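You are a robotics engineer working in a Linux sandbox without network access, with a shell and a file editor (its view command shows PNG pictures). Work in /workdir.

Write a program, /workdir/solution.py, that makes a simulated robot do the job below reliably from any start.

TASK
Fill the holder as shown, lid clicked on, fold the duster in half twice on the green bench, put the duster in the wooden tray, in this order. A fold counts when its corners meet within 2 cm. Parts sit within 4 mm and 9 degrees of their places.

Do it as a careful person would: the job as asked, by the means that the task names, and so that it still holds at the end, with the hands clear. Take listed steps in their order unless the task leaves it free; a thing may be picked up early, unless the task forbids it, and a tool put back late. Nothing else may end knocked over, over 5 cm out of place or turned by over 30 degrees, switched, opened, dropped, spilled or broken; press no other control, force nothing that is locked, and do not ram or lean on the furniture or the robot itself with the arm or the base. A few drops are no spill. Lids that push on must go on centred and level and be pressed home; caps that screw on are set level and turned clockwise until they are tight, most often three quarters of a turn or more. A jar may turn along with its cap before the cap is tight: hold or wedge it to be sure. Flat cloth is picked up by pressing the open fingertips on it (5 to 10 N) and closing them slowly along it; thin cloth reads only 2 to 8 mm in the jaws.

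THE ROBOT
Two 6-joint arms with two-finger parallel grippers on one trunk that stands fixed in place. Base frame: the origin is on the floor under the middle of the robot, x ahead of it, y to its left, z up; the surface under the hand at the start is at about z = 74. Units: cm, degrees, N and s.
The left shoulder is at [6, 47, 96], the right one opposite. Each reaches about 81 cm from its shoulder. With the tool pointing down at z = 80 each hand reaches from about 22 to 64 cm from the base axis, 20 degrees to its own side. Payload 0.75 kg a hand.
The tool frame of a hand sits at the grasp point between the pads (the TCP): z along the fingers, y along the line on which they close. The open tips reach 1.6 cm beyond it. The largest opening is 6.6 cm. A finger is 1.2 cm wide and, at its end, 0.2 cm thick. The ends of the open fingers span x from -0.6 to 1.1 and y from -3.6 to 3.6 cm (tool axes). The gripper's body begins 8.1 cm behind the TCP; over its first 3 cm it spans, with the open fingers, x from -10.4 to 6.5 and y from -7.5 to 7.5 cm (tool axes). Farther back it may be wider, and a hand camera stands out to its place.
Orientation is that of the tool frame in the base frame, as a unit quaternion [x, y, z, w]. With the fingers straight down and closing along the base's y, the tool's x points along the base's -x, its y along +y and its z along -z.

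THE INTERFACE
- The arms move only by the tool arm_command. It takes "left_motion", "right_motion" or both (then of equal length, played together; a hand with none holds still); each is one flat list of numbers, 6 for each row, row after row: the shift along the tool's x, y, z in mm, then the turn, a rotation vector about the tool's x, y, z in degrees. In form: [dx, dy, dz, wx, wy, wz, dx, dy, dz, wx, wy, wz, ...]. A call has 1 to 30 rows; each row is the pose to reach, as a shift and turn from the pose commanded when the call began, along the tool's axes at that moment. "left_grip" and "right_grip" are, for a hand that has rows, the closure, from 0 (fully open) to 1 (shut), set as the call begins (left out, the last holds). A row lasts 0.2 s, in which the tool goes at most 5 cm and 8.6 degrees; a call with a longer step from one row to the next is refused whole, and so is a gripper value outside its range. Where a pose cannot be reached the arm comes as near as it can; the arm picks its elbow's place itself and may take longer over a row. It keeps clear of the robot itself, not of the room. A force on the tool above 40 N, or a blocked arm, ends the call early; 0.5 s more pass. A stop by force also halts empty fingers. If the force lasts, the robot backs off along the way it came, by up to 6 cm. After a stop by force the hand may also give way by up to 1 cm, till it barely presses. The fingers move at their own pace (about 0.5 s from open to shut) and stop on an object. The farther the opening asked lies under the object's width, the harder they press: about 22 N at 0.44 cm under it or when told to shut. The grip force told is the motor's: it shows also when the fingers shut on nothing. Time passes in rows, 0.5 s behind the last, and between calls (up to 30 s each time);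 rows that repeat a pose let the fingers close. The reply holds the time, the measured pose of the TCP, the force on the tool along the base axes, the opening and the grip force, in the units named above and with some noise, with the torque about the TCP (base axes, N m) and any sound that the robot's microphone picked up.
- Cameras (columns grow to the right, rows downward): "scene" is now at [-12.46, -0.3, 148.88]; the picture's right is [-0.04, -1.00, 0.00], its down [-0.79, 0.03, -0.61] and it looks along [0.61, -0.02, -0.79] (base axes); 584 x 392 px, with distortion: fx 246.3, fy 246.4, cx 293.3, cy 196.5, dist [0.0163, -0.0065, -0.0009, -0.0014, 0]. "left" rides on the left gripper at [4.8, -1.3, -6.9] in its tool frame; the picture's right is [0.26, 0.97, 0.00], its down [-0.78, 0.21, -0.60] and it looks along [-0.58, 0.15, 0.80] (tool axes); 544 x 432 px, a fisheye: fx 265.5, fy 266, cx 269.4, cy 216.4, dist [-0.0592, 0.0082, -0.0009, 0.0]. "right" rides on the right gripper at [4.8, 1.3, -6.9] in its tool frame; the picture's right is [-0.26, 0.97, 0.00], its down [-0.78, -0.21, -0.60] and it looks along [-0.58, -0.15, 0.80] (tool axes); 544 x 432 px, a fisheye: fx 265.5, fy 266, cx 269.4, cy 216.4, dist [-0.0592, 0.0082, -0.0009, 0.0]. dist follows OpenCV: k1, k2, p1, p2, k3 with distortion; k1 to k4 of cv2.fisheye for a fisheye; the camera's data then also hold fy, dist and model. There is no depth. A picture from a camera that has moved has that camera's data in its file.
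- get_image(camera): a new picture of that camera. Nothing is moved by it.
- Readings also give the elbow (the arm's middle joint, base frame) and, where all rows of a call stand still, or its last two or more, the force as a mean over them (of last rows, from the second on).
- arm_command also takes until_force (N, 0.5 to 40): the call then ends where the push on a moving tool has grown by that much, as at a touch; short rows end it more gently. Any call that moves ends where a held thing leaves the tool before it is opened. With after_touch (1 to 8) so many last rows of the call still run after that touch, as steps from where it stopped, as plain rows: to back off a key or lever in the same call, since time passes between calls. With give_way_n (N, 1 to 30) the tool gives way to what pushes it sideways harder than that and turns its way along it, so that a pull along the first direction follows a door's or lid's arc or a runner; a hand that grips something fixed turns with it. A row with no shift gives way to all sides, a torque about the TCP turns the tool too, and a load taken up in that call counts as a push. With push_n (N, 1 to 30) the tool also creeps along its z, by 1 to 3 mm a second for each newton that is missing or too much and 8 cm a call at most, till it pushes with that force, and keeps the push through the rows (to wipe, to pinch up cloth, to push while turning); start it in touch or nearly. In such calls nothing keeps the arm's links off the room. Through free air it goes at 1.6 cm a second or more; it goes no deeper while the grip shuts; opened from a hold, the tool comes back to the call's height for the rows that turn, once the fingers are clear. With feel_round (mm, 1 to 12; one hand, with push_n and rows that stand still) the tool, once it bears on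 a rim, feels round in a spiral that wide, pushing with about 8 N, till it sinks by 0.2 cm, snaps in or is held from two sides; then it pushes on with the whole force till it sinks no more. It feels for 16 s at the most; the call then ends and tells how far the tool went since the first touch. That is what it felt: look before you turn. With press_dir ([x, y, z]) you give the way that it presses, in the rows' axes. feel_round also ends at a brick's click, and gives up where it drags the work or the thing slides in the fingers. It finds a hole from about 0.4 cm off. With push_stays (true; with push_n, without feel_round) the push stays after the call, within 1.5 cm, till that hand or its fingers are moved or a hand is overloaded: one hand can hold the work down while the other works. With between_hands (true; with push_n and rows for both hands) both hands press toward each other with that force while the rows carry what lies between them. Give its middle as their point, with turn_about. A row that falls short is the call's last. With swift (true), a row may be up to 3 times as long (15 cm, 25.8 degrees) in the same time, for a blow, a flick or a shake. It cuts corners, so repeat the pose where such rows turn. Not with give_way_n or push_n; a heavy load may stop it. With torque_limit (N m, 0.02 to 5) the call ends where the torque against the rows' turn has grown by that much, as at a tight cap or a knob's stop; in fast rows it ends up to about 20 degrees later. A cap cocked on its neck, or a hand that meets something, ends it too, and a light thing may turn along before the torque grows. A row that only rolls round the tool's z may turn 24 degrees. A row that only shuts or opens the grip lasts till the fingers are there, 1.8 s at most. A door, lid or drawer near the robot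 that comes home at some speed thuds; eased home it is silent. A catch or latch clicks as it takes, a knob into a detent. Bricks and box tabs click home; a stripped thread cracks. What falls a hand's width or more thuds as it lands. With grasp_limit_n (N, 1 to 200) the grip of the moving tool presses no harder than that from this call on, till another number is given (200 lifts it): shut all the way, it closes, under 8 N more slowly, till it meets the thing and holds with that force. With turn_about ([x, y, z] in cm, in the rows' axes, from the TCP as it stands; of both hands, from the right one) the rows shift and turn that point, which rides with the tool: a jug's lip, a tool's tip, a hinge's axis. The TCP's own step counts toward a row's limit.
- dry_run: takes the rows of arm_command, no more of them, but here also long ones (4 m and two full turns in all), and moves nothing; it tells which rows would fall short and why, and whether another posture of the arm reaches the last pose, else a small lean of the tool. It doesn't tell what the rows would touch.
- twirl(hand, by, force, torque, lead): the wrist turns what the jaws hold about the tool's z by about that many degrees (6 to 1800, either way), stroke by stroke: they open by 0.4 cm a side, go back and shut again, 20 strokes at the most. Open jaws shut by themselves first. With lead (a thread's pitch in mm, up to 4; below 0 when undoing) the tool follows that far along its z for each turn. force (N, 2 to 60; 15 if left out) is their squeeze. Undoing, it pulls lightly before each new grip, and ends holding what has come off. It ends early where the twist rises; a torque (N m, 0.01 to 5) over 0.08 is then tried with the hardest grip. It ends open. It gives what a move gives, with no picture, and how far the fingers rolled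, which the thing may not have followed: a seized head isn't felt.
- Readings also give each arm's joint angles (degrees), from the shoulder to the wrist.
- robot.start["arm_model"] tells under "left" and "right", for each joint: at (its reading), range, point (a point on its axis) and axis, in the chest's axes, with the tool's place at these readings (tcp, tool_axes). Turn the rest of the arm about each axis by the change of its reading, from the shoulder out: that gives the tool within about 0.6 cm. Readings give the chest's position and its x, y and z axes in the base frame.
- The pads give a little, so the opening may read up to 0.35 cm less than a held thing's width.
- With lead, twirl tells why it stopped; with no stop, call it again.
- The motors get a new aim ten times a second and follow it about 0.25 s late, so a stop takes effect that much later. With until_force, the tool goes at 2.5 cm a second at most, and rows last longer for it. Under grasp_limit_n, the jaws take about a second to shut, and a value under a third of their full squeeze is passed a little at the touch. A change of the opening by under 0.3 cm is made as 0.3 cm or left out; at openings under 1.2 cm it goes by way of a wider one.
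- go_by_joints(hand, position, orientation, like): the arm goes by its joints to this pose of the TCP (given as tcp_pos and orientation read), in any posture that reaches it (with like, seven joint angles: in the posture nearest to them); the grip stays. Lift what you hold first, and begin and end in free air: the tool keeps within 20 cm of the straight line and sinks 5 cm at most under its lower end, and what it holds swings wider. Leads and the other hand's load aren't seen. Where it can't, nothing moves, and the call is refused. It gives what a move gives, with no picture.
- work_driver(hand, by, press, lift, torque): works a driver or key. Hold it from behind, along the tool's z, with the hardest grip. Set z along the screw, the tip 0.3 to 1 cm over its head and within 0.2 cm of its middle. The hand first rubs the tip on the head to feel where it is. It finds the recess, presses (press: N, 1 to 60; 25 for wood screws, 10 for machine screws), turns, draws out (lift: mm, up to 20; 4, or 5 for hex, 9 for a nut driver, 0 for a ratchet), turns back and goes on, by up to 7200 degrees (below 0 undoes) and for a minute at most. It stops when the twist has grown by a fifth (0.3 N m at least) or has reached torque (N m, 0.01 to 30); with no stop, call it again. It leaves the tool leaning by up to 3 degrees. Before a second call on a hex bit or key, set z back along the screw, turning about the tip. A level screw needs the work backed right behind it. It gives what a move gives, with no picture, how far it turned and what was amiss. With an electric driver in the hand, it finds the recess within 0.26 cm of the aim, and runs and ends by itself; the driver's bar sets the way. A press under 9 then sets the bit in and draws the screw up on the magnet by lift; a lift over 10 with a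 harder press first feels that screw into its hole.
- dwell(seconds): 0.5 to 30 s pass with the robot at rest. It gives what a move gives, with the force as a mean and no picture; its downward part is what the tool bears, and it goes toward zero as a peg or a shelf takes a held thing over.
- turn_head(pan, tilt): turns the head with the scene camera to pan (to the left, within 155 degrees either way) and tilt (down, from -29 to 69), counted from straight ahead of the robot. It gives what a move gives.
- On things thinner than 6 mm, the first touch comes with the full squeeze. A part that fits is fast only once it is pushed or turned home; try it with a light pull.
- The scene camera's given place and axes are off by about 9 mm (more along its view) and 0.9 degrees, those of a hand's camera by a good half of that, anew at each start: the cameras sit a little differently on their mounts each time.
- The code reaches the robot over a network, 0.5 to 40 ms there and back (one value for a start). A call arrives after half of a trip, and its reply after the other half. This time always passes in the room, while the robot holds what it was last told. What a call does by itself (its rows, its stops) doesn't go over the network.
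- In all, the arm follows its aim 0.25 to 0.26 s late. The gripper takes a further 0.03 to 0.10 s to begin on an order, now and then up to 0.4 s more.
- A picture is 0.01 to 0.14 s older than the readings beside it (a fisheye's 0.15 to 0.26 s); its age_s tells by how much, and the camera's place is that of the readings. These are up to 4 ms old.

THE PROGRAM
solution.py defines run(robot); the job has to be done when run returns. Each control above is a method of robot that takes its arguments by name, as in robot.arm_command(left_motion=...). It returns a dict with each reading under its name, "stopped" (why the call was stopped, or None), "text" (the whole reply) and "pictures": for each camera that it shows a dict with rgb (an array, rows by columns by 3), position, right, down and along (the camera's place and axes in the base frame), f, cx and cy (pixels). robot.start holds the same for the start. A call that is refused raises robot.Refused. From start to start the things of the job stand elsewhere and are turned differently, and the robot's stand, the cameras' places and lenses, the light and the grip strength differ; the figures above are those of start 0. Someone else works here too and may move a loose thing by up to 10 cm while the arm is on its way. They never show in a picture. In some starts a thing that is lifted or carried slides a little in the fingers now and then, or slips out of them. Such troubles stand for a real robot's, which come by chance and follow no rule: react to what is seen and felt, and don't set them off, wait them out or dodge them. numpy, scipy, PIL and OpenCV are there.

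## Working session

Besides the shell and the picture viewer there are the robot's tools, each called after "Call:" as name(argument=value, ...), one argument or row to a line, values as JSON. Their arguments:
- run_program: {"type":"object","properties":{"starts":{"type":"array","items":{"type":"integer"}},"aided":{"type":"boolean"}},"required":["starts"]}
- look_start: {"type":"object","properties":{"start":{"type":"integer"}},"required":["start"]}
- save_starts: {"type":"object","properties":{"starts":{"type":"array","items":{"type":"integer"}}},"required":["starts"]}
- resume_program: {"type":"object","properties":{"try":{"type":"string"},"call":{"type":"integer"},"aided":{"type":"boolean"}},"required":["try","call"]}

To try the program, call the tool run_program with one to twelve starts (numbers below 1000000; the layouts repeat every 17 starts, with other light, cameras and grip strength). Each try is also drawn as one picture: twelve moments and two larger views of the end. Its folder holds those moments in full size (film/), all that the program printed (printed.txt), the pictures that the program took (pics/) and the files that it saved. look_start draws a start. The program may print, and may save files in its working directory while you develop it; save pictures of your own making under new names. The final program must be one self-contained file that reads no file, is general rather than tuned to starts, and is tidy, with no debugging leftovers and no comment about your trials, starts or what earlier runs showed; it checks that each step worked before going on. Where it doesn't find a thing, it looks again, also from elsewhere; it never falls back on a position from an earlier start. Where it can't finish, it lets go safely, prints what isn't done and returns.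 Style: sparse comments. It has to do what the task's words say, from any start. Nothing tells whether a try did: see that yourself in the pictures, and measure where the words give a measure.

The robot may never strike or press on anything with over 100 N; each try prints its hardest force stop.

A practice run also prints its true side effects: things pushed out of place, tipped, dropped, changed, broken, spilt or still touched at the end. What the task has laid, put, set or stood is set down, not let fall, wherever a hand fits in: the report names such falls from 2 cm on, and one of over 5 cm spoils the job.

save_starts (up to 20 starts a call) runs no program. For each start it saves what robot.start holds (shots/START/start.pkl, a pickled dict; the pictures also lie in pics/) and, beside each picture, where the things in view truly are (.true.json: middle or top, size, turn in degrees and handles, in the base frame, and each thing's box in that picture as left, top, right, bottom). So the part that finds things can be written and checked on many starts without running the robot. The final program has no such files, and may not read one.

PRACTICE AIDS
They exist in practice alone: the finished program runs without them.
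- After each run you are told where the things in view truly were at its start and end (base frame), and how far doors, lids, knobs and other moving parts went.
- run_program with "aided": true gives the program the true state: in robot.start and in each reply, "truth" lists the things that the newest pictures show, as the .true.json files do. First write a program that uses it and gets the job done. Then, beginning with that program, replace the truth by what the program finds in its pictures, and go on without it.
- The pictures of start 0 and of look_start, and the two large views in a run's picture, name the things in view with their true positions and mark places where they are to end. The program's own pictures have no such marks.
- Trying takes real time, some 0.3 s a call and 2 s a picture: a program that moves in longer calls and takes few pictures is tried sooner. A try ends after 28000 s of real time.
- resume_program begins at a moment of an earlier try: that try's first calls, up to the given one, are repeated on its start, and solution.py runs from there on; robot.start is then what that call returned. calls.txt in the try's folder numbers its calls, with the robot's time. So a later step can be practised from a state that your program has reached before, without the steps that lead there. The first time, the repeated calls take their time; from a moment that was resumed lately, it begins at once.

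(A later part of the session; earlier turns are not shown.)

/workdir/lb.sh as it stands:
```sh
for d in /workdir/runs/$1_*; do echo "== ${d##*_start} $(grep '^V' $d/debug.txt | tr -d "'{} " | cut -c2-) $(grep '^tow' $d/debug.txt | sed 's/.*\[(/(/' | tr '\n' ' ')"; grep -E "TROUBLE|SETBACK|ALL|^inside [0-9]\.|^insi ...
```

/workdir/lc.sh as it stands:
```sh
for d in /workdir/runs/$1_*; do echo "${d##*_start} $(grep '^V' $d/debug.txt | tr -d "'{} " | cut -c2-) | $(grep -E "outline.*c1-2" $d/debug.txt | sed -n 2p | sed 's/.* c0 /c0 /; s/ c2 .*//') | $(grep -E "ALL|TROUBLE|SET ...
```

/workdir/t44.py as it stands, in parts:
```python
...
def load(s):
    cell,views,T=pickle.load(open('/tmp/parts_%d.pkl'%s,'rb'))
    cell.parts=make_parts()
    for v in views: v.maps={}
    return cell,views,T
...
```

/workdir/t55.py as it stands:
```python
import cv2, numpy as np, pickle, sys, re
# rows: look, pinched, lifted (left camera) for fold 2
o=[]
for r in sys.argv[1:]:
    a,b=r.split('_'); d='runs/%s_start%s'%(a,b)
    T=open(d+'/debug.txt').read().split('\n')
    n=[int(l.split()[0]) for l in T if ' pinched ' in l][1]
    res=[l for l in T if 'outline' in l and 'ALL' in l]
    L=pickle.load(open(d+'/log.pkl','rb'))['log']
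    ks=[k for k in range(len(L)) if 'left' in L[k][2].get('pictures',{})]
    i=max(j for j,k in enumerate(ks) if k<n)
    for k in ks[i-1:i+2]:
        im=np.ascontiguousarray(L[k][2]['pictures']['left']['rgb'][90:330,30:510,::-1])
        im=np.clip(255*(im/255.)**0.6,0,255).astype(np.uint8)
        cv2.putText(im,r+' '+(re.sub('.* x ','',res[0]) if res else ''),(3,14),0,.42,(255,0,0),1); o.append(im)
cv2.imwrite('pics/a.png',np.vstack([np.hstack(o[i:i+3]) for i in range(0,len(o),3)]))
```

Call:
run_program(
  starts=[13,14,4,8,9,3,47,38,42,37,12,41],
  aided=true,
)

```text
start 13: the program ran to its end; ended at 143 s after 67 calls; force stops 0; side effects: none; picture: runs/102_start13/film.png
truly, at the start (base frame, cm): polish tin middle [45.0, 33.1, 76.1], turned -153.0 degrees; lemon oil bottle middle [44.9, 61.3, 78.7], turned 135.0 degrees; round wax brush middle [48.6, 40.9, 79.6], turned -35.0 degrees; pale filler stick middle [49.1, 54.9, 77.1], turned -142.0 degrees; dark filler stick middle [36.3, 27.8, 77.1], turned -67.0 degrees; red lid middle [33.7, 49.2, 74.6], turned 39.0 degrees; duster middle [43.5, 4.9, 74.0], its own corners [[26.9, 23.7, 74.1], [25.1, -10.6, 74.1], [59.2, -13.1, 74.1], [61.0, 21.2, 74.1]], 100% lying open; green bench top [65.0, 7.0, 74.0], turned -90.0 degrees; wooden tray top [48.6, -33.5, 74.5], turned -78.0 degrees; wooden tray middle [48.6, -33.5, 75.5], turned -78.0 degrees
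truly, at the end (base frame, cm): polish tin middle [45.0, 33.1, 76.1], turned -153.0 degrees; lemon oil bottle middle [44.9, 61.3, 78.7], turned 135.0 degrees; round wax brush middle [48.6, 40.9, 79.6], turned -35.0 degrees; pale filler stick middle [49.1, 54.9, 77.1], turned -142.0 degrees; dark filler stick middle [36.3, 27.8, 77.1], turned -67.0 degrees; red lid middle [33.7, 49.2, 74.6], turned 39.0 degrees; duster middle [36.5, -8.5, 74.6], its own corners [[28.3, -1.5, 74.1], [29.0, -0.2, 74.4], [27.6, -0.4, 74.1], [27.9, -1.7, 74.1]], 26% lying open; green bench top [65.0, 7.0, 74.0], turned -90.0 degrees; wooden tray top [48.6, -33.5, 74.5], turned -78.0 degrees; wooden tray middle [48.6, -33.5, 75.5], turned -78.0 degrees

start 14: the program ran to its end; ended at 156 s after 69 calls; force stops 0; side effects: none; picture: runs/102_start14/film.png
truly, at the start (base frame, cm): polish tin middle [42.9, 17.9, 76.1], turned -173.0 degrees; lemon oil bottle middle [39.8, 43.7, 78.7], turned 147.0 degrees; round wax brush middle [44.9, 34.7, 79.6], turned -68.0 degrees; pale filler stick middle [45.1, 24.0, 77.1], turned -115.0 degrees; dark filler stick middle [28.2, 32.2, 77.1], turned -125.0 degrees; red lid middle [37.4, 34.0, 74.6], turned -174.0 degrees; duster middle [47.0, -3.1, 74.0], its own corners [[29.7, 14.9, 74.1], [29.4, -19.5, 74.1], [63.5, -20.3, 74.1], [63.8, 14.0, 74.1]], 100% lying open; green bench top [65.0, -3.0, 74.0], turned -90.0 degrees; wooden tray top [44.2, -36.3, 74.5], turned -78.0 degrees
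truly, at the end (base frame, cm): polish tin middle [42.9, 17.9, 76.1], turned -173.0 degrees; lemon oil bottle middle [39.8, 43.7, 78.7], turned 147.0 degrees; round wax brush middle [44.9, 34.7, 79.6], turned -68.0 degrees; pale filler stick middle [45.1, 24.0, 77.1], turned -115.0 degrees; dark filler stick middle [28.2, 32.2, 77.1], turned -125.0 degrees; red lid middle [37.4, 34.0, 74.6], turned -174.0 degrees; duster middle [36.5, -10.6, 74.7], its own corners [[29.1, -2.0, 74.1], [29.1, -2.7, 74.4], [28.3, -2.4, 74.3], [28.5, -3.2, 74.2]], 26% lying open; green bench top [65.0, -3.0, 74.0], turned -90.0 degrees; wooden tray top [44.2, -36.3, 74.5], turned -78.0 degrees; wooden tray middle [44.2, -36.3, 75.5], turned -78.0 degrees

start 4: the program ran to its end; ended at 145 s after 68 calls; force stops 0; side effects: none; picture: runs/102_start4/film.png
truly, at the start (base frame, cm): polish tin middle [45.1, 20.2, 76.1], turned 174.0 degrees; lemon oil bottle middle [28.2, 36.7, 78.7], turned 114.0 degrees; round wax brush middle [55.0, 48.4, 79.6], turned 48.0 degrees; pale filler stick middle [42.3, 38.7, 77.1], turned -110.0 degrees; dark filler stick middle [47.3, 27.7, 77.1], turned 65.0 degrees; red lid middle [36.2, 23.6, 74.6], turned 104.0 degrees; duster middle [43.7, -6.0, 74.0], its own corners [[26.7, 12.4, 74.1], [25.7, -22.0, 74.1], [59.9, -23.5, 74.1], [60.7, 10.7, 74.1]], 100% lying open; green bench top [65.0, -3.0, 74.0], turned -90.0 degrees; wooden tray top [55.1, -39.1, 74.5], turned -94.0 degrees
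truly, at the end (base frame, cm): polish tin middle [45.1, 20.2, 76.1], turned 174.0 degrees; lemon oil bottle middle [28.2, 36.7, 78.7], turned 114.0 degrees; round wax brush middle [55.0, 48.4, 79.6], turned 48.0 degrees; pale filler stick middle [42.3, 38.7, 77.1], turned -110.0 degrees; dark filler stick middle [47.3, 27.7, 77.1], turned 65.0 degrees; red lid middle [36.2, 23.6, 74.6], turned 104.0 degrees; duster middle [36.4, -8.8, 74.6], its own corners [[28.5, -0.4, 74.1], [28.6, -1.2, 74.4], [28.0, -0.9, 74.2], [28.2, -0.9, 74.1]], 26% lying open; green bench top [65.0, -3.0, 74.0], turned -90.0 degrees; wooden tray top [55.1, -39.1, 74.5], turned -94.0 degrees; wooden tray middle [55.1, -39.1, 75.5], turned -94.0 degrees

start 8: the program ran to its end; ended at 141 s after 69 calls; force stops 0; side effects: none; picture: runs/102_start8/film.png
truly, at the start (base frame, cm): polish tin middle [40.7, 20.7, 76.1], turned -104.0 degrees; lemon oil bottle middle [41.3, 39.5, 78.7], turned -97.0 degrees; round wax brush middle [49.6, 29.5, 79.6], turned 103.0 degrees; pale filler stick middle [37.8, 32.3, 77.1], turned 117.0 degrees; dark filler stick middle [56.9, 46.0, 77.1], turned -82.0 degrees; red lid middle [29.5, 40.2, 74.6], turned 76.0 degrees; duster middle [47.6, -4.9, 74.0], its own corners [[30.5, 13.4, 74.1], [29.7, -20.9, 74.1], [63.8, -22.4, 74.1], [64.6, 11.8, 74.1]], 100% lying open; green bench top [65.0, -3.0, 74.0], turned -90.0 degrees; wooden tray top [55.9, -43.3, 74.5], turned -63.0 degrees
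truly, at the end (base frame, cm): polish tin middle [40.7, 20.7, 76.1], turned -104.0 degrees; lemon oil bottle middle [41.3, 39.5, 78.7], turned -97.0 degrees; round wax brush middle [49.6, 29.5, 79.6], turned 103.0 degrees; pale filler stick middle [37.8, 32.3, 77.1], turned 117.0 degrees; dark filler stick middle [56.9, 46.0, 77.1], turned -82.0 degrees; red lid middle [29.5, 40.2, 74.6], turned 76.0 degrees; duster middle [35.7, -5.8, 74.7], its own corners [[27.8, 2.5, 74.1], [27.8, 1.6, 74.4], [27.3, 2.5, 74.2], [27.3, 1.8, 74.1]], 27% lying open; green bench top [65.0, -3.0, 74.0], turned -90.0 degrees; wooden tray top [55.9, -43.3, 74.5], turned -63.0 degrees; wooden tray middle [55.9, -43.3, 75.5], turned -63.0 degrees

start 9: the program ran to its end; ended at 140 s after 68 calls; force stops 0; side effects: none; picture: runs/102_start9/film.png
truly, at the start (base frame, cm): polish tin middle [40.1, 29.4, 76.1], turned 36.0 degrees; lemon oil bottle middle [41.5, 17.8, 78.7], turned 180.0 degrees; round wax brush middle [41.0, 39.8, 79.6], turned -85.0 degrees; pale filler stick middle [32.5, 30.5, 77.1], turned -55.0 degrees; dark filler stick middle [47.7, 43.1, 77.1], turned 42.0 degrees; red lid middle [41.7, 47.8, 74.6], turned 80.0 degrees; duster middle [44.3, -3.4, 74.0], its own corners [[25.5, 13.2, 74.1], [28.0, -21.1, 74.1], [62.2, -19.3, 74.1], [59.7, 15.0, 74.1]], 100% lying open; green bench top [65.0, -3.0, 74.0], turned -90.0 degrees; wooden tray top [55.9, -44.2, 74.5], turned -75.0 degrees
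truly, at the end (base frame, cm): polish tin middle [40.1, 29.4, 76.1], turned 36.0 degrees; lemon oil bottle middle [41.5, 17.8, 78.7], turned 180.0 degrees; round wax brush middle [41.0, 39.8, 79.6], turned -85.0 degrees; pale filler stick middle [32.5, 30.5, 77.1], turned -55.0 degrees; dark filler stick middle [47.7, 43.1, 77.1], turned 42.0 degrees; red lid middle [41.7, 47.8, 74.6], turned 80.0 degrees; duster middle [37.3, -5.7, 74.7], its own corners [[29.4, 0.6, 74.1], [28.8, 1.1, 74.4], [29.2, 3.2, 74.1], [29.3, 2.3, 74.1]], 27% lying open; green bench top [65.0, -3.0, 74.0], turned -90.0 degrees; wooden tray top [55.9, -44.2, 74.5], turned -75.0 degrees; wooden tray middle [55.9, -44.2, 75.5], turned -75.0 degrees

start 3: the program ran to its end; ended at 148 s after 73 calls; force stops 0; side effects: none; picture: runs/102_start3/film.png
truly, at the start (base frame, cm): polish tin middle [36.4, 29.0, 76.1], turned -5.0 degrees; lemon oil bottle middle [26.7, 48.6, 78.7], turned 24.0 degrees; round wax brush middle [24.7, 40.5, 79.6], turned -137.0 degrees; pale filler stick middle [30.2, 33.5, 77.1], turned -83.0 degrees; dark filler stick middle [39.6, 57.8, 77.1], turned -53.0 degrees; red lid middle [27.3, 26.4, 74.6], turned 106.0 degrees; duster middle [39.9, 1.3, 74.0], its own corners [[20.8, 17.4, 74.1], [24.1, -16.8, 74.1], [58.1, -14.1, 74.1], [54.8, 20.0, 74.1]], 100% lying open; green bench top [60.0, 2.0, 74.0], turned -90.0 degrees; wooden tray middle [47.4, -35.8, 75.5], turned -75.0 degrees
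truly, at the end (base frame, cm): polish tin middle [36.4, 29.0, 76.1], turned -5.0 degrees; lemon oil bottle middle [26.7, 48.6, 78.7], turned 24.0 degrees; round wax brush middle [24.7, 40.5, 79.6], turned -137.0 degrees; pale filler stick middle [30.2, 33.5, 77.1], turned -83.0 degrees; dark filler stick middle [39.6, 57.8, 77.1], turned -53.0 degrees; red lid middle [27.3, 26.4, 74.6], turned 106.0 degrees; duster middle [36.4, -8.7, 74.8], its own corners [[29.9, 0.5, 74.1], [28.3, -0.5, 74.2], [27.2, -0.4, 74.1], [30.6, -1.0, 74.2]], 27% lying open; green bench top [60.0, 2.0, 74.0], turned -90.0 degrees; wooden tray top [47.4, -35.8, 74.5], turned -75.0 degrees; wooden tray middle [47.4, -35.8, 75.5], turned -75.0 degrees

start 47: the program ran to its end; ended at 144 s after 72 calls; force stops 0; side effects: none; picture: runs/102_start47/film.png
truly, at the start (base frame, cm): polish tin middle [45.0, 33.1, 76.1], turned -153.0 degrees; lemon oil bottle middle [44.9, 61.2, 78.7], turned 135.0 degrees; round wax brush middle [48.6, 40.9, 79.6], turned -35.0 degrees; pale filler stick middle [49.1, 54.9, 77.1], turned -142.0 degrees; dark filler stick middle [36.3, 27.8, 77.1], turned -67.0 degrees; red lid middle [33.7, 49.2, 74.6], turned 39.0 degrees; duster middle [43.5, 4.9, 74.0], its own corners [[26.9, 23.7, 74.1], [25.1, -10.6, 74.1], [59.2, -13.1, 74.1], [61.0, 21.2, 74.1]], 100% lying open; green bench top [65.0, 7.0, 74.0], turned -90.0 degrees; wooden tray top [48.5, -33.5, 74.5], turned -78.0 degrees; wooden tray middle [48.5, -33.5, 75.5], turned -78.0 degrees
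truly, at the end (base frame, cm): polish tin middle [45.0, 33.1, 76.1], turned -153.0 degrees; lemon oil bottle middle [44.9, 61.2, 78.7], turned 135.0 degrees; round wax brush middle [48.6, 40.9, 79.6], turned -35.0 degrees; pale filler stick middle [49.1, 54.9, 77.1], turned -142.0 degrees; dark filler stick middle [36.3, 27.8, 77.1], turned -67.0 degrees; red lid middle [33.7, 49.2, 74.6], turned 39.0 degrees; duster middle [37.0, -8.7, 74.5], its own corners [[29.1, 0.1, 74.1], [29.0, -2.1, 74.4], [28.5, -0.7, 74.3], [28.7, -1.0, 74.2]], 26% lying open; green bench top [65.0, 7.0, 74.0], turned -90.0 degrees; wooden tray top [48.5, -33.5, 74.5], turned -78.0 degrees; wooden tray middle [48.5, -33.5, 75.5], turned -78.0 degrees

start 38: the program ran to its end; ended at 136 s after 66 calls; force stops 0; side effects: none; picture: runs/102_start38/film.png
truly, at the start (base frame, cm): polish tin middle [45.1, 20.2, 76.1], turned 174.0 degrees; lemon oil bottle middle [28.3, 36.7, 78.7], turned 114.0 degrees; round wax brush middle [55.0, 48.4, 79.6], turned 48.0 degrees; pale filler stick middle [42.3, 38.7, 77.1], turned -110.0 degrees; dark filler stick middle [47.3, 27.7, 77.1], turned 65.0 degrees; red lid middle [36.2, 23.6, 74.6], turned 104.0 degrees; duster middle [43.7, -6.0, 74.0], its own corners [[26.7, 12.4, 74.1], [25.7, -22.0, 74.1], [59.9, -23.6, 74.1], [60.7, 10.7, 74.1]], 100% lying open; green bench top [65.0, -3.0, 74.0], turned -90.0 degrees; wooden tray top [55.1, -39.1, 74.5], turned -94.0 degrees
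truly, at the end (base frame, cm): polish tin middle [45.1, 20.2, 76.1], turned 174.0 degrees; lemon oil bottle middle [28.3, 36.7, 78.7], turned 114.0 degrees; round wax brush middle [55.0, 48.4, 79.6], turned 48.0 degrees; pale filler stick middle [42.3, 38.7, 77.1], turned -110.0 degrees; dark filler stick middle [47.3, 27.7, 77.1], turned 65.0 degrees; red lid middle [36.2, 23.6, 74.6], turned 104.0 degrees; duster middle [37.3, -8.9, 74.8], its own corners [[29.6, -0.7, 74.1], [29.3, -1.5, 74.3], [28.9, -0.2, 74.2], [30.0, -1.4, 74.2]], 26% lying open; green bench top [65.0, -3.0, 74.0], turned -90.0 degrees; wooden tray top [55.1, -39.1, 74.5], turned -94.0 degrees; wooden tray middle [55.1, -39.1, 75.5], turned -94.0 degrees

start 42: the program ran to its end; ended at 143 s after 69 calls; force stops 0; side effects: none; picture: runs/102_start42/film.png
truly, at the start (base frame, cm): polish tin middle [40.7, 20.7, 76.1], turned -104.0 degrees; lemon oil bottle middle [41.3, 39.5, 78.7], turned -97.0 degrees; round wax brush middle [49.6, 29.5, 79.6], turned 103.0 degrees; pale filler stick middle [37.8, 32.3, 77.1], turned 117.0 degrees; dark filler stick middle [56.9, 46.0, 77.1], turned -82.0 degrees; red lid middle [29.5, 40.2, 74.6], turned 76.0 degrees; duster middle [47.6, -4.9, 74.0], its own corners [[30.5, 13.4, 74.1], [29.7, -20.9, 74.1], [63.8, -22.4, 74.1], [64.6, 11.9, 74.1]], 100% lying open; green bench top [65.0, -3.0, 74.0], turned -90.0 degrees; wooden tray top [55.9, -43.3, 74.5], turned -63.0 degrees
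truly, at the end (base frame, cm): polish tin middle [40.7, 20.7, 76.1], turned -104.0 degrees; lemon oil bottle middle [41.3, 39.5, 78.7], turned -97.0 degrees; round wax brush middle [49.6, 29.5, 79.6], turned 103.0 degrees; pale filler stick middle [37.8, 32.3, 77.1], turned 117.0 degrees; dark filler stick middle [56.9, 46.0, 77.1], turned -82.0 degrees; red lid middle [29.5, 40.2, 74.6], turned 76.0 degrees; duster middle [35.9, -5.6, 74.6], its own corners [[28.7, 3.8, 74.1], [29.3, 3.0, 74.4], [27.6, 2.6, 74.3], [27.8, 2.4, 74.2]], 27% lying open; green bench top [65.0, -3.0, 74.0], turned -90.0 degrees; wooden tray top [55.9, -43.3, 74.5], turned -63.0 degrees; wooden tray middle [55.9, -43.3, 75.5], turned -63.0 degrees

start 37: the program ran to its end; ended at 150 s after 71 calls; force stops 0; side effects: none; picture: runs/102_start37/film.png
truly, at the start (base frame, cm): polish tin middle [36.4, 29.0, 76.1], turned -5.0 degrees; lemon oil bottle middle [26.7, 48.6, 78.7], turned 24.0 degrees; round wax brush middle [24.7, 40.5, 79.6], turned -137.0 degrees; pale filler stick middle [30.2, 33.5, 77.1], turned -83.0 degrees; dark filler stick middle [39.6, 57.8, 77.1], turned -53.0 degrees; red lid middle [27.3, 26.4, 74.6], turned 106.0 degrees; duster middle [39.9, 1.3, 74.0], its own corners [[20.8, 17.4, 74.1], [24.0, -16.8, 74.1], [58.1, -14.2, 74.1], [54.8, 20.0, 74.1]], 100% lying open; green bench top [60.0, 2.0, 74.0], turned -90.0 degrees; wooden tray top [47.4, -35.8, 74.5], turned -75.0 degrees
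truly, at the end (base frame, cm): polish tin middle [36.4, 29.0, 76.1], turned -5.0 degrees; lemon oil bottle middle [26.7, 48.6, 78.7], turned 24.0 degrees; round wax brush middle [24.7, 40.5, 79.6], turned -137.0 degrees; pale filler stick middle [30.2, 33.5, 77.1], turned -83.0 degrees; dark filler stick middle [39.6, 57.8, 77.1], turned -53.0 degrees; red lid middle [27.3, 26.4, 74.6], turned 106.0 degrees; duster middle [35.6, -5.6, 74.8], its own corners [[28.5, 2.7, 74.1], [27.9, 2.8, 74.4], [26.9, 2.5, 74.3], [27.9, 1.7, 74.2]], 27% lying open; green bench top [60.0, 2.0, 74.0], turned -90.0 degrees; wooden tray top [47.4, -35.8, 74.5], turned -75.0 degrees; wooden tray middle [47.4, -35.8, 75.5], turned -75.0 degrees

start 12: the program ran to its end; ended at 151 s after 66 calls; force stops 0; side effects: none; picture: runs/102_start12/film.png
truly, at the start (base frame, cm): polish tin middle [27.4, 36.7, 76.1], turned -134.0 degrees; lemon oil bottle middle [26.7, 26.8, 78.7], turned 75.0 degrees; round wax brush middle [38.6, 44.1, 79.6], turned 120.0 degrees; pale filler stick middle [32.4, 51.0, 77.1], turned -79.0 degrees; dark filler stick middle [37.2, 35.7, 77.1], turned 15.0 degrees; red lid middle [31.7, 19.6, 74.6], turned 16.0 degrees; duster middle [40.2, -0.9, 74.0], its own corners [[23.2, 17.5, 74.1], [22.2, -16.9, 74.1], [56.4, -18.5, 74.1], [57.2, 15.8, 74.1]], 100% lying open; green bench top [60.0, -3.0, 74.0], turned -90.0 degrees; wooden tray top [51.3, -44.4, 74.5], turned -96.0 degrees
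truly, at the end (base frame, cm): polish tin middle [27.4, 36.7, 76.1], turned -134.0 degrees; lemon oil bottle middle [26.7, 26.8, 78.7], turned 75.0 degrees; round wax brush middle [38.6, 44.1, 79.6], turned 120.0 degrees; pale filler stick middle [32.4, 51.0, 77.1], turned -79.0 degrees; dark filler stick middle [37.2, 35.7, 77.1], turned 15.0 degrees; red lid middle [31.7, 19.6, 74.6], turned 16.0 degrees; duster middle [35.9, -8.0, 74.4], its own corners [[28.9, 1.1, 74.1], [27.7, 0.5, 74.3], [27.3, -0.2, 74.2], [28.8, 0.1, 74.2]], 27% lying open; green bench top [60.0, -3.0, 74.0], turned -90.0 degrees; wooden tray top [51.3, -44.4, 74.5], turned -96.0 degrees; wooden tray middle [51.3, -44.4, 75.5], turned -96.0 degrees

start 41: the program ran to its end; ended at 147 s after 67 calls; force stops 0; side effects: none; picture: runs/102_start41/film.png
truly, at the start (base frame, cm): polish tin middle [41.7, 12.3, 76.1], turned 31.0 degrees; lemon oil bottle middle [36.5, 31.3, 78.7], turned -80.0 degrees; round wax brush middle [49.4, 38.6, 79.6], turned 31.0 degrees; pale filler stick middle [48.8, 17.7, 77.1], turned -63.0 degrees; dark filler stick middle [40.7, 42.2, 77.1], turned 78.0 degrees; red lid middle [29.4, 21.4, 74.6], turned -35.0 degrees; duster middle [45.6, -12.7, 74.0], its own corners [[30.1, 7.0, 74.1], [26.4, -27.2, 74.1], [60.3, -31.5, 74.1], [64.0, 2.6, 74.1]], 100% lying open; green bench top [65.0, -13.0, 74.0], turned -90.0 degrees; wooden tray top [41.0, -50.3, 74.5], turned -83.0 degrees
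truly, at the end (base frame, cm): polish tin middle [41.7, 12.3, 76.1], turned 31.0 degrees; lemon oil bottle middle [36.5, 31.3, 78.7], turned -80.0 degrees; round wax brush middle [49.4, 38.6, 79.6], turned 31.0 degrees; pale filler stick middle [48.8, 17.7, 77.1], turned -63.0 degrees; dark filler stick middle [40.7, 42.2, 77.1], turned 78.0 degrees; red lid middle [29.4, 21.4, 74.6], turned -35.0 degrees; duster middle [36.0, -8.6, 74.7], its own corners [[28.5, -2.0, 74.1], [28.1, 1.4, 74.1], [27.6, 0.9, 74.1], [27.9, -3.1, 74.1]], 28% lying open; green bench top [65.0, -13.0, 74.0], turned -90.0 degrees; wooden tray top [41.0, -50.3, 74.5], turned -83.0 degrees; wooden tray middle [41.0, -50.3, 75.5], turned -83.0 degrees
```

```bash
cd /workdir; sh lc.sh 102
```

```text
12 s1:0.3,t1:20,stow:0 | c0 -0.6 1.0 c1-2 -0.6 0.9 | laid x 0.1 -1.1 -1.4 y 1.0 0.5 -0.3 ALL 2.0|x 0.1 -1.1 -1.5 y 1.0 0.4 -0.3 ALL 2.1|
13 t1:30,stow:0 | c0 -0.3 0.6 c1-2 0 0.5 | laid x 0.4 1.5 -0.1 y 0.2 1.5 1.4 ALL 2.1|x 0.4 1.1 -0.3 y 0.2 1.5 1.3 ALL 1.9|
14 t1:30,stow:0 | c0 -0.3 0.6 c1-2 0 0.6 | laid x 0.6 0.6 -0.2 y 1.2 0.4 0.8 ALL 1.3|x 0.6 0.6 -0.2 y 1.2 0.5 0.8 ALL 1.3|
3 s1:0.45,stow:0 | c0 -1.6 1.2 c1-2 -0.9 1.2 | laid x -0.8 -2.3 -3.5 y 1.5 0.4 0.6 ALL 3.6|x -0.7 -2.3 -3.4 y 1.5 0.5 0.6 ALL 3.5|
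37 s1:0.3,t1:20,stow:0 | c0 -0.3 0.8 c1-2 -0.3 0.7 | laid x 0.6 0.1 -1.0 y 1.0 1.1 0.8 ALL 1.6|x 0.6 0 -1.0 y 1.0 1.1 0.8 ALL 1.6|
38 s1:0.45,stow:0 | c0 -0.3 0.6 c1-2 0.9 0.7 | laid x -0.4 -0.7 -1.1 y 0.7 -0.1 1.1 ALL 1.6|x -0.4 -0.7 -1.1 y 0.7 -0.1 1.2 ALL 1.6|
4 t1:30,stow:0 | c0 -0.2 0.7 c1-2 0 0.6 | laid x 0.3 0.4 -0.2 y 0.5 -0.3 0 ALL 0.9|x 0.3 0.4 -0.2 y 0.5 -0.3 0 ALL 0.9|
41 s1:0.3,t1:20,stow:0 | c0 -0.4 0.7 c1-2 -0.2 0.4 | laid x 0.6 0.3 -0.3 y 1.2 4.6 4.1 ALL 4.6|x 0.6 0.2 -0.3 y 1.1 4.5 4.0 ALL 4.5|
42 s1:0.3,t1:20,stow:0 | c0 -0.4 0.7 c1-2 -0.1 0.6 | laid x 0.9 1.5 -0.2 y 1.4 0.6 0.2 ALL 1.7|x 0.9 1.5 -0.2 y 1.4 0.6 0.2 ALL 1.7|
47 s1:0.45,stow:0 | c0 -0.3 0.5 c1-2 0.9 0.8 | laid x 0.4 0.3 -0.1 y 1.1 -1.1 0.3 ALL 2.2|x 0.4 0.3 -0.2 y 1.1 -1.1 0.3 ALL 2.2|
8 t1:30,stow:0 | c0 -0.3 0.7 c1-2 -0.1 0.6 | laid x 0.5 0.6 0 y 0.7 -0.2 0.7 ALL 1.1|x 0.5 0.5 0 y 0.7 -0.2 0.7 ALL 1.0|
9 s1:0.45,stow:0 | c0 0.2 1.1 c1-2 0.1 1.0 | laid x 0.1 -0.4 -0.1 y -1.7 -1.2 0.9 ALL 2.6|x 0.1 -0.5 -0.1 y -1.7 -1.2 0.9 ALL 2.6|
```

```bash
cd /workdir; for s in 41 3; do grep -vE "rim|time" runs/102_start$s/debug.txt | sed 's/area [0-9]* ext//' | cut -c1-130; done; python t55.py 102_41 102_3 102_13 102_4
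```

```text
V {'s1': 0.3, 't1': 20, 'stow': 0}
4 outline  34.3 34.0 c3 64.0 2.6 c0 -33.9 4.4 c1-2 -33.9 4.3 c2 -3.7 -34.1
plan [0. 0. 0.] [29.5 -5.5 74. ] [(-97, 10), (83, 0)]
   bear 1 [ 0.18 -0.05  0.32] tilt 0.21 F [ 1.97 -1.2  11.07]
   bear 0 [ 0.12 -0.05  0.19] tilt -0.06 F [0.28 0.2  9.46]
21 pinched c3 61.8 2.8 c0 -29.7 4.0 c1-2 -29.6 4.0 c2 -3.9 -34.2 w 0.2 0.2
25 hanging c3 20.4 11.7 c0 -0.1 0.9 c1-2 -0.7 0.5 c2 1.1 -33.9 w 0.2 0.2
27 laid c3 28.9 11.9 c0 -0.5 0.8 c1-2 -0.1 0.4 c2 -0.1 -34.0
34 outline  17.9 35.6 c3 28.9 12.0 c0 -0.4 0.7 c1-2 -0.2 0.4 c2 0 -34.1
plan [0. 0. 0.] [28.5 -8.  74. ] [(0, 25), (0, 0)]
  band [0.15 0.22] [1.22 1.41]
   bear 0 [0.05 0.08 0.1 ] tilt 0.21 F [-0.57  1.34  7.46]
   bear 0 [-0.07  0.02  0.09] tilt -0.04 F [-2.44 -2.94  9.43]
53 pinched c3 28.6 10.1 c0 0.1 1.0 c1-2 0 0.3 c2 -0.1 -30 w 0.29 0.49
  lifted 0.0
58 hanging c3 22.9 -2.2 x 0 -2.9 -2.8 y 0.3 2.6 2.4 z 0.5 0.4 -0.2 ALL 3.9 w 0.26 0.17
60 laid c3 27.8 -3.2 x 0.6 0.3 -0.3 y 1.2 4.6 4.1 ALL 4.6
67 outline  19.0 16.5 c3 27.9 -3.1 x 0.6 0.2 -0.3 y 1.1 4.5 4.0 ALL 4.5
V {'s1': 0.45, 'stow': 0}
4 outline  33.6 33.7 c3 54.8 20 c0 -34.0 -2.6 c1-2 -34.0 -2.7 c2 3.3 -34.1
plan [0. 0. 0.] [29.5 -4.  74. ] [(-85, 0), (95, 0)]
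   bear 1 [-0.09  0.1   0.1 ] tilt 0.04 F [-0.3   0.1   8.62]
   bear 1 [-0.07 -0.13  0.01] tilt -0.1 F [0.95 0.28 6.77]
21 pinched c3 52.6 19.5 c0 -29.5 -1.8 c1-2 -29.9 -1.9 c2 2.9 -34.2 w 0.16 0.2
24 hanging c3 23.9 12.6 c0 -2.4 1.7 c1-2 -1.1 1.4 c2 -1.6 -34.0 w 0.16 0.2
26 laid c3 30.6 13.0 c0 -1.7 1.2 c1-2 -0.9 1.2 c2 -1.6 -34.2
33 outline  16.6 33.8 c3 30.6 13.1 c0 -1.6 1.2 c1-2 -0.9 1.2 c2 -1.6 -34.2
plan [0. 0. 0.] [29.12 -8.   74.  ] [(0, 25), (0, 0)]
  band [0.12 0.13] [0.85 1.1 ]
   bear 1 [-0.09  0.19  0.28] tilt 0.15 F [-0.68  1.61  6.53]
   bear 1 [-0.02  0.01  0.03] tilt 0.05 F [ 0.27 -0.09  5.34]
58 pinched c3 29.0 10.8 c0 -0.7 1.4 c1-2 -0.3 0.9 c2 -1.3 -29.0 w 0.36 0.16
  lifted 0.0
63 hanging c3 20.5 -1.5 x 1.4 -1.5 -1.4 y 0.8 -0.4 0.3 z -1.4 -1.1 -1.9 ALL 3.2 w 0.18 0.16
66 laid c3 30.7 -1.0 x -0.8 -2.3 -3.5 y 1.5 0.4 0.6 ALL 3.6
73 outline  18.9 15.6 c3 30.6 -1.0 x -0.7 -2.3 -3.4 y 1.5 0.5 0.6 ALL 3.5
```

View /workdir/pics/a.png

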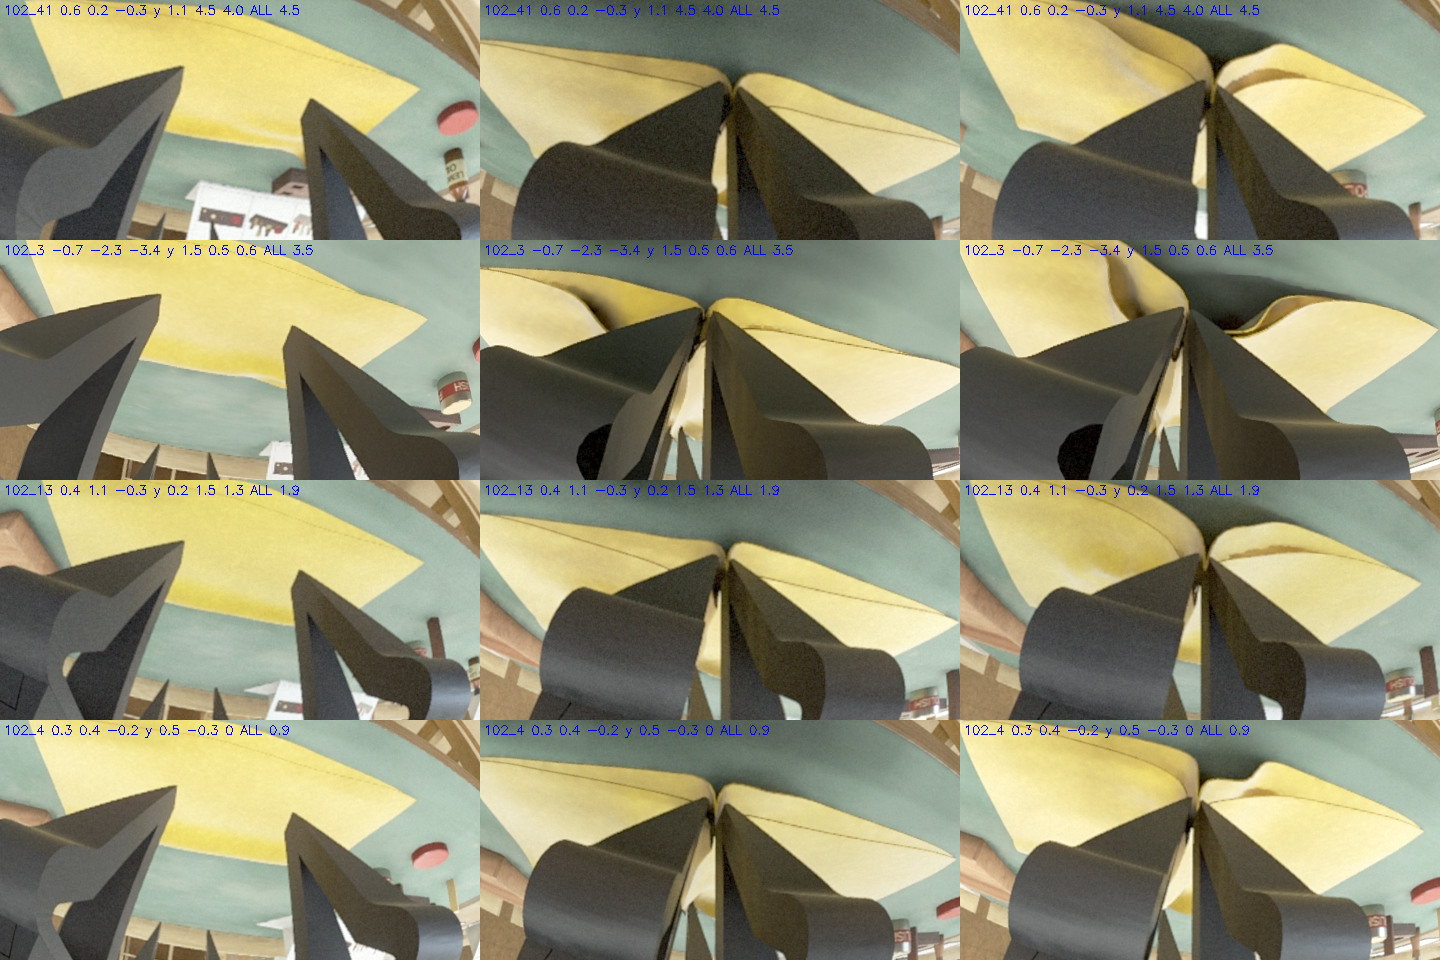

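```bash
cd /workdir; sed "s/'left'/'right'/g; s/for k in ks\[i-1:i+2\]/for k in ks[i-1:i+1]/; s/o\[i:i+3\]/o[i:i+4]/; s/len(o),3/len(o),4/; s/90:330,30:510/60:300,90:450/" t55.py > t56.py; python t56.py 102_41 100_3 102_13 102_4 102_14 102_8
```

```text
(no output)
```

View /workdir/pics/a.png

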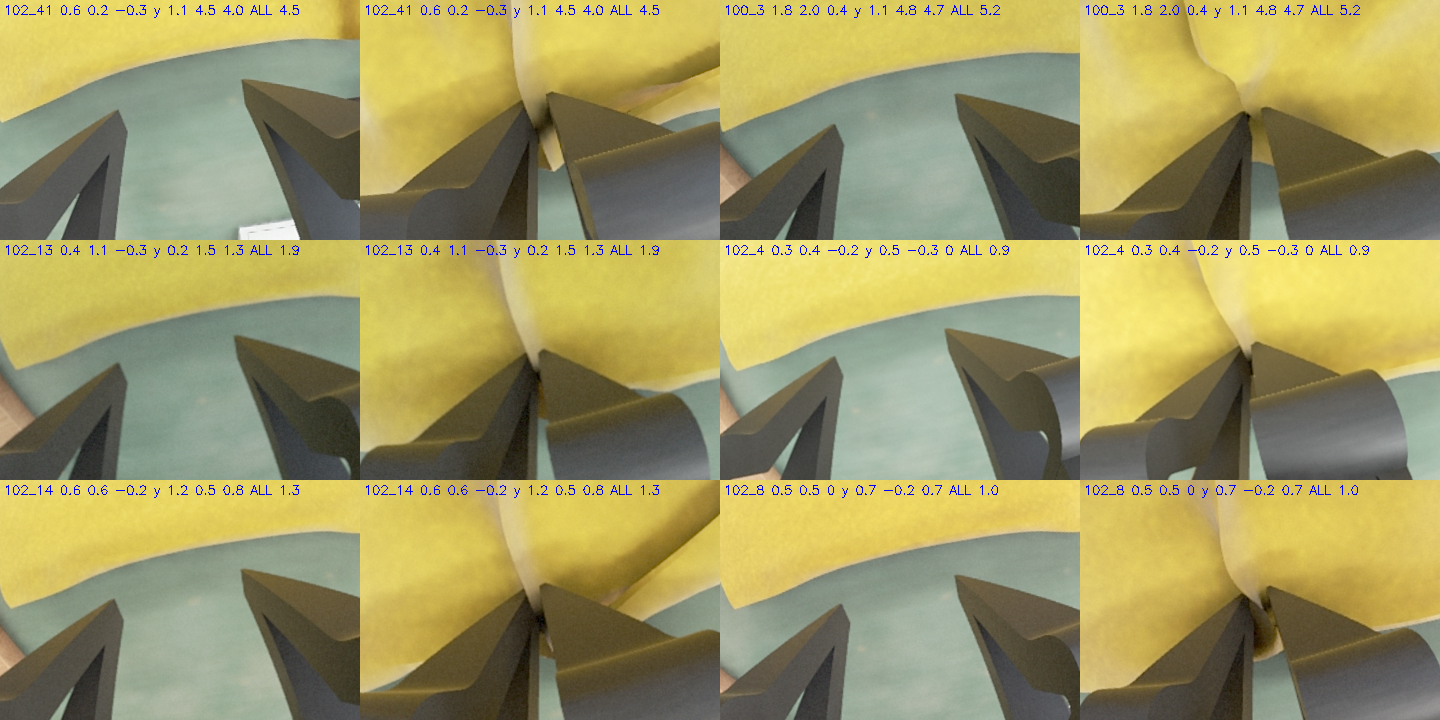

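```bash
cd /workdir; tail -12 runs/100_start14/debug.txt | cut -c1-150; tail -8 runs/100_start9/debug.txt | cut -c1-150; python - <<'E'
import pickle,cv2,numpy as np
o=[]
for r in ('100_start14','100_start38'):
    L=pickle.load(open('runs/%s/log.pkl'%r,'rb'))['log']
    ks=[k for k in range(len(L)) if 'right' in L[k][2].get('pictures',{})]
    k=ks[-1] if r.endswith('14') else ks[-3]
    o.append(L[k][2]['pictures']['right']['rgb'][...,::-1])
cv2.imwrite('pics/a.png',np.hstack(o))
E
```

```text
53 pinched c3 29.3 12.2 c0 -0.6 0.4 c1-2 -0.1 0.4 c2 0.1 -30.5 w 0.27 0.17
  lifted 0.0
58 hanging c3 21.5 -3.1 x 0.4 -1.6 -0.8 y 0.5 -0.9 -1.2 z 0.3 0.6 0 ALL 2.5 w 0.27 0.17
66 outline area 310 ext 17.1 16.3 c3 28.4 -2.7 x 0.7 0.4 -0.1 y 1.2 -0.1 -0.5 ALL 1.9
inside 37.07 [-2.24 26.26] -16.09
  SETBACK the duster's corner is not to be seen
74 outline area 309 ext 16.8 16.6 c3 28.4 -2.7 x 0.7 0.4 -0.1 y 1.2 -0.1 -0.5 ALL 1.9
inside 37.12 [-2.58 26.46] -16.16
  SETBACK the duster's corner is not to be seen
82 outline area 309 ext 16.5 16.9 c3 28.4 -2.7 x 0.7 0.4 -0.1 y 1.2 -0.1 -0.5 ALL 1.9
TROUBLE the duster does not lie inside the tray
time 285.48
  SETBACK the right hand can't reach [45.3 -7.6 76.6]
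78 outline area 300 ext 16.9 15.6 c3 27.8 2.3 x 0.1 2.6 0.1 y 0.4 2.3 0.8 ALL 3.5
inside 52.81 [-9.69 42.14] -23.39
tow [36.12 -5.88 74.  ] [ 8.69 -8.23] [(-98, -10)] -75.1
  SETBACK the right hand can't reach [45.2 -7.6 76.6]
90 outline area 300 ext 17.3 15.3 c3 27.8 2.3 x 0.1 2.6 0.1 y 0.4 2.3 0.8 ALL 3.5
TROUBLE the duster does not lie inside the tray
time 280.43
```

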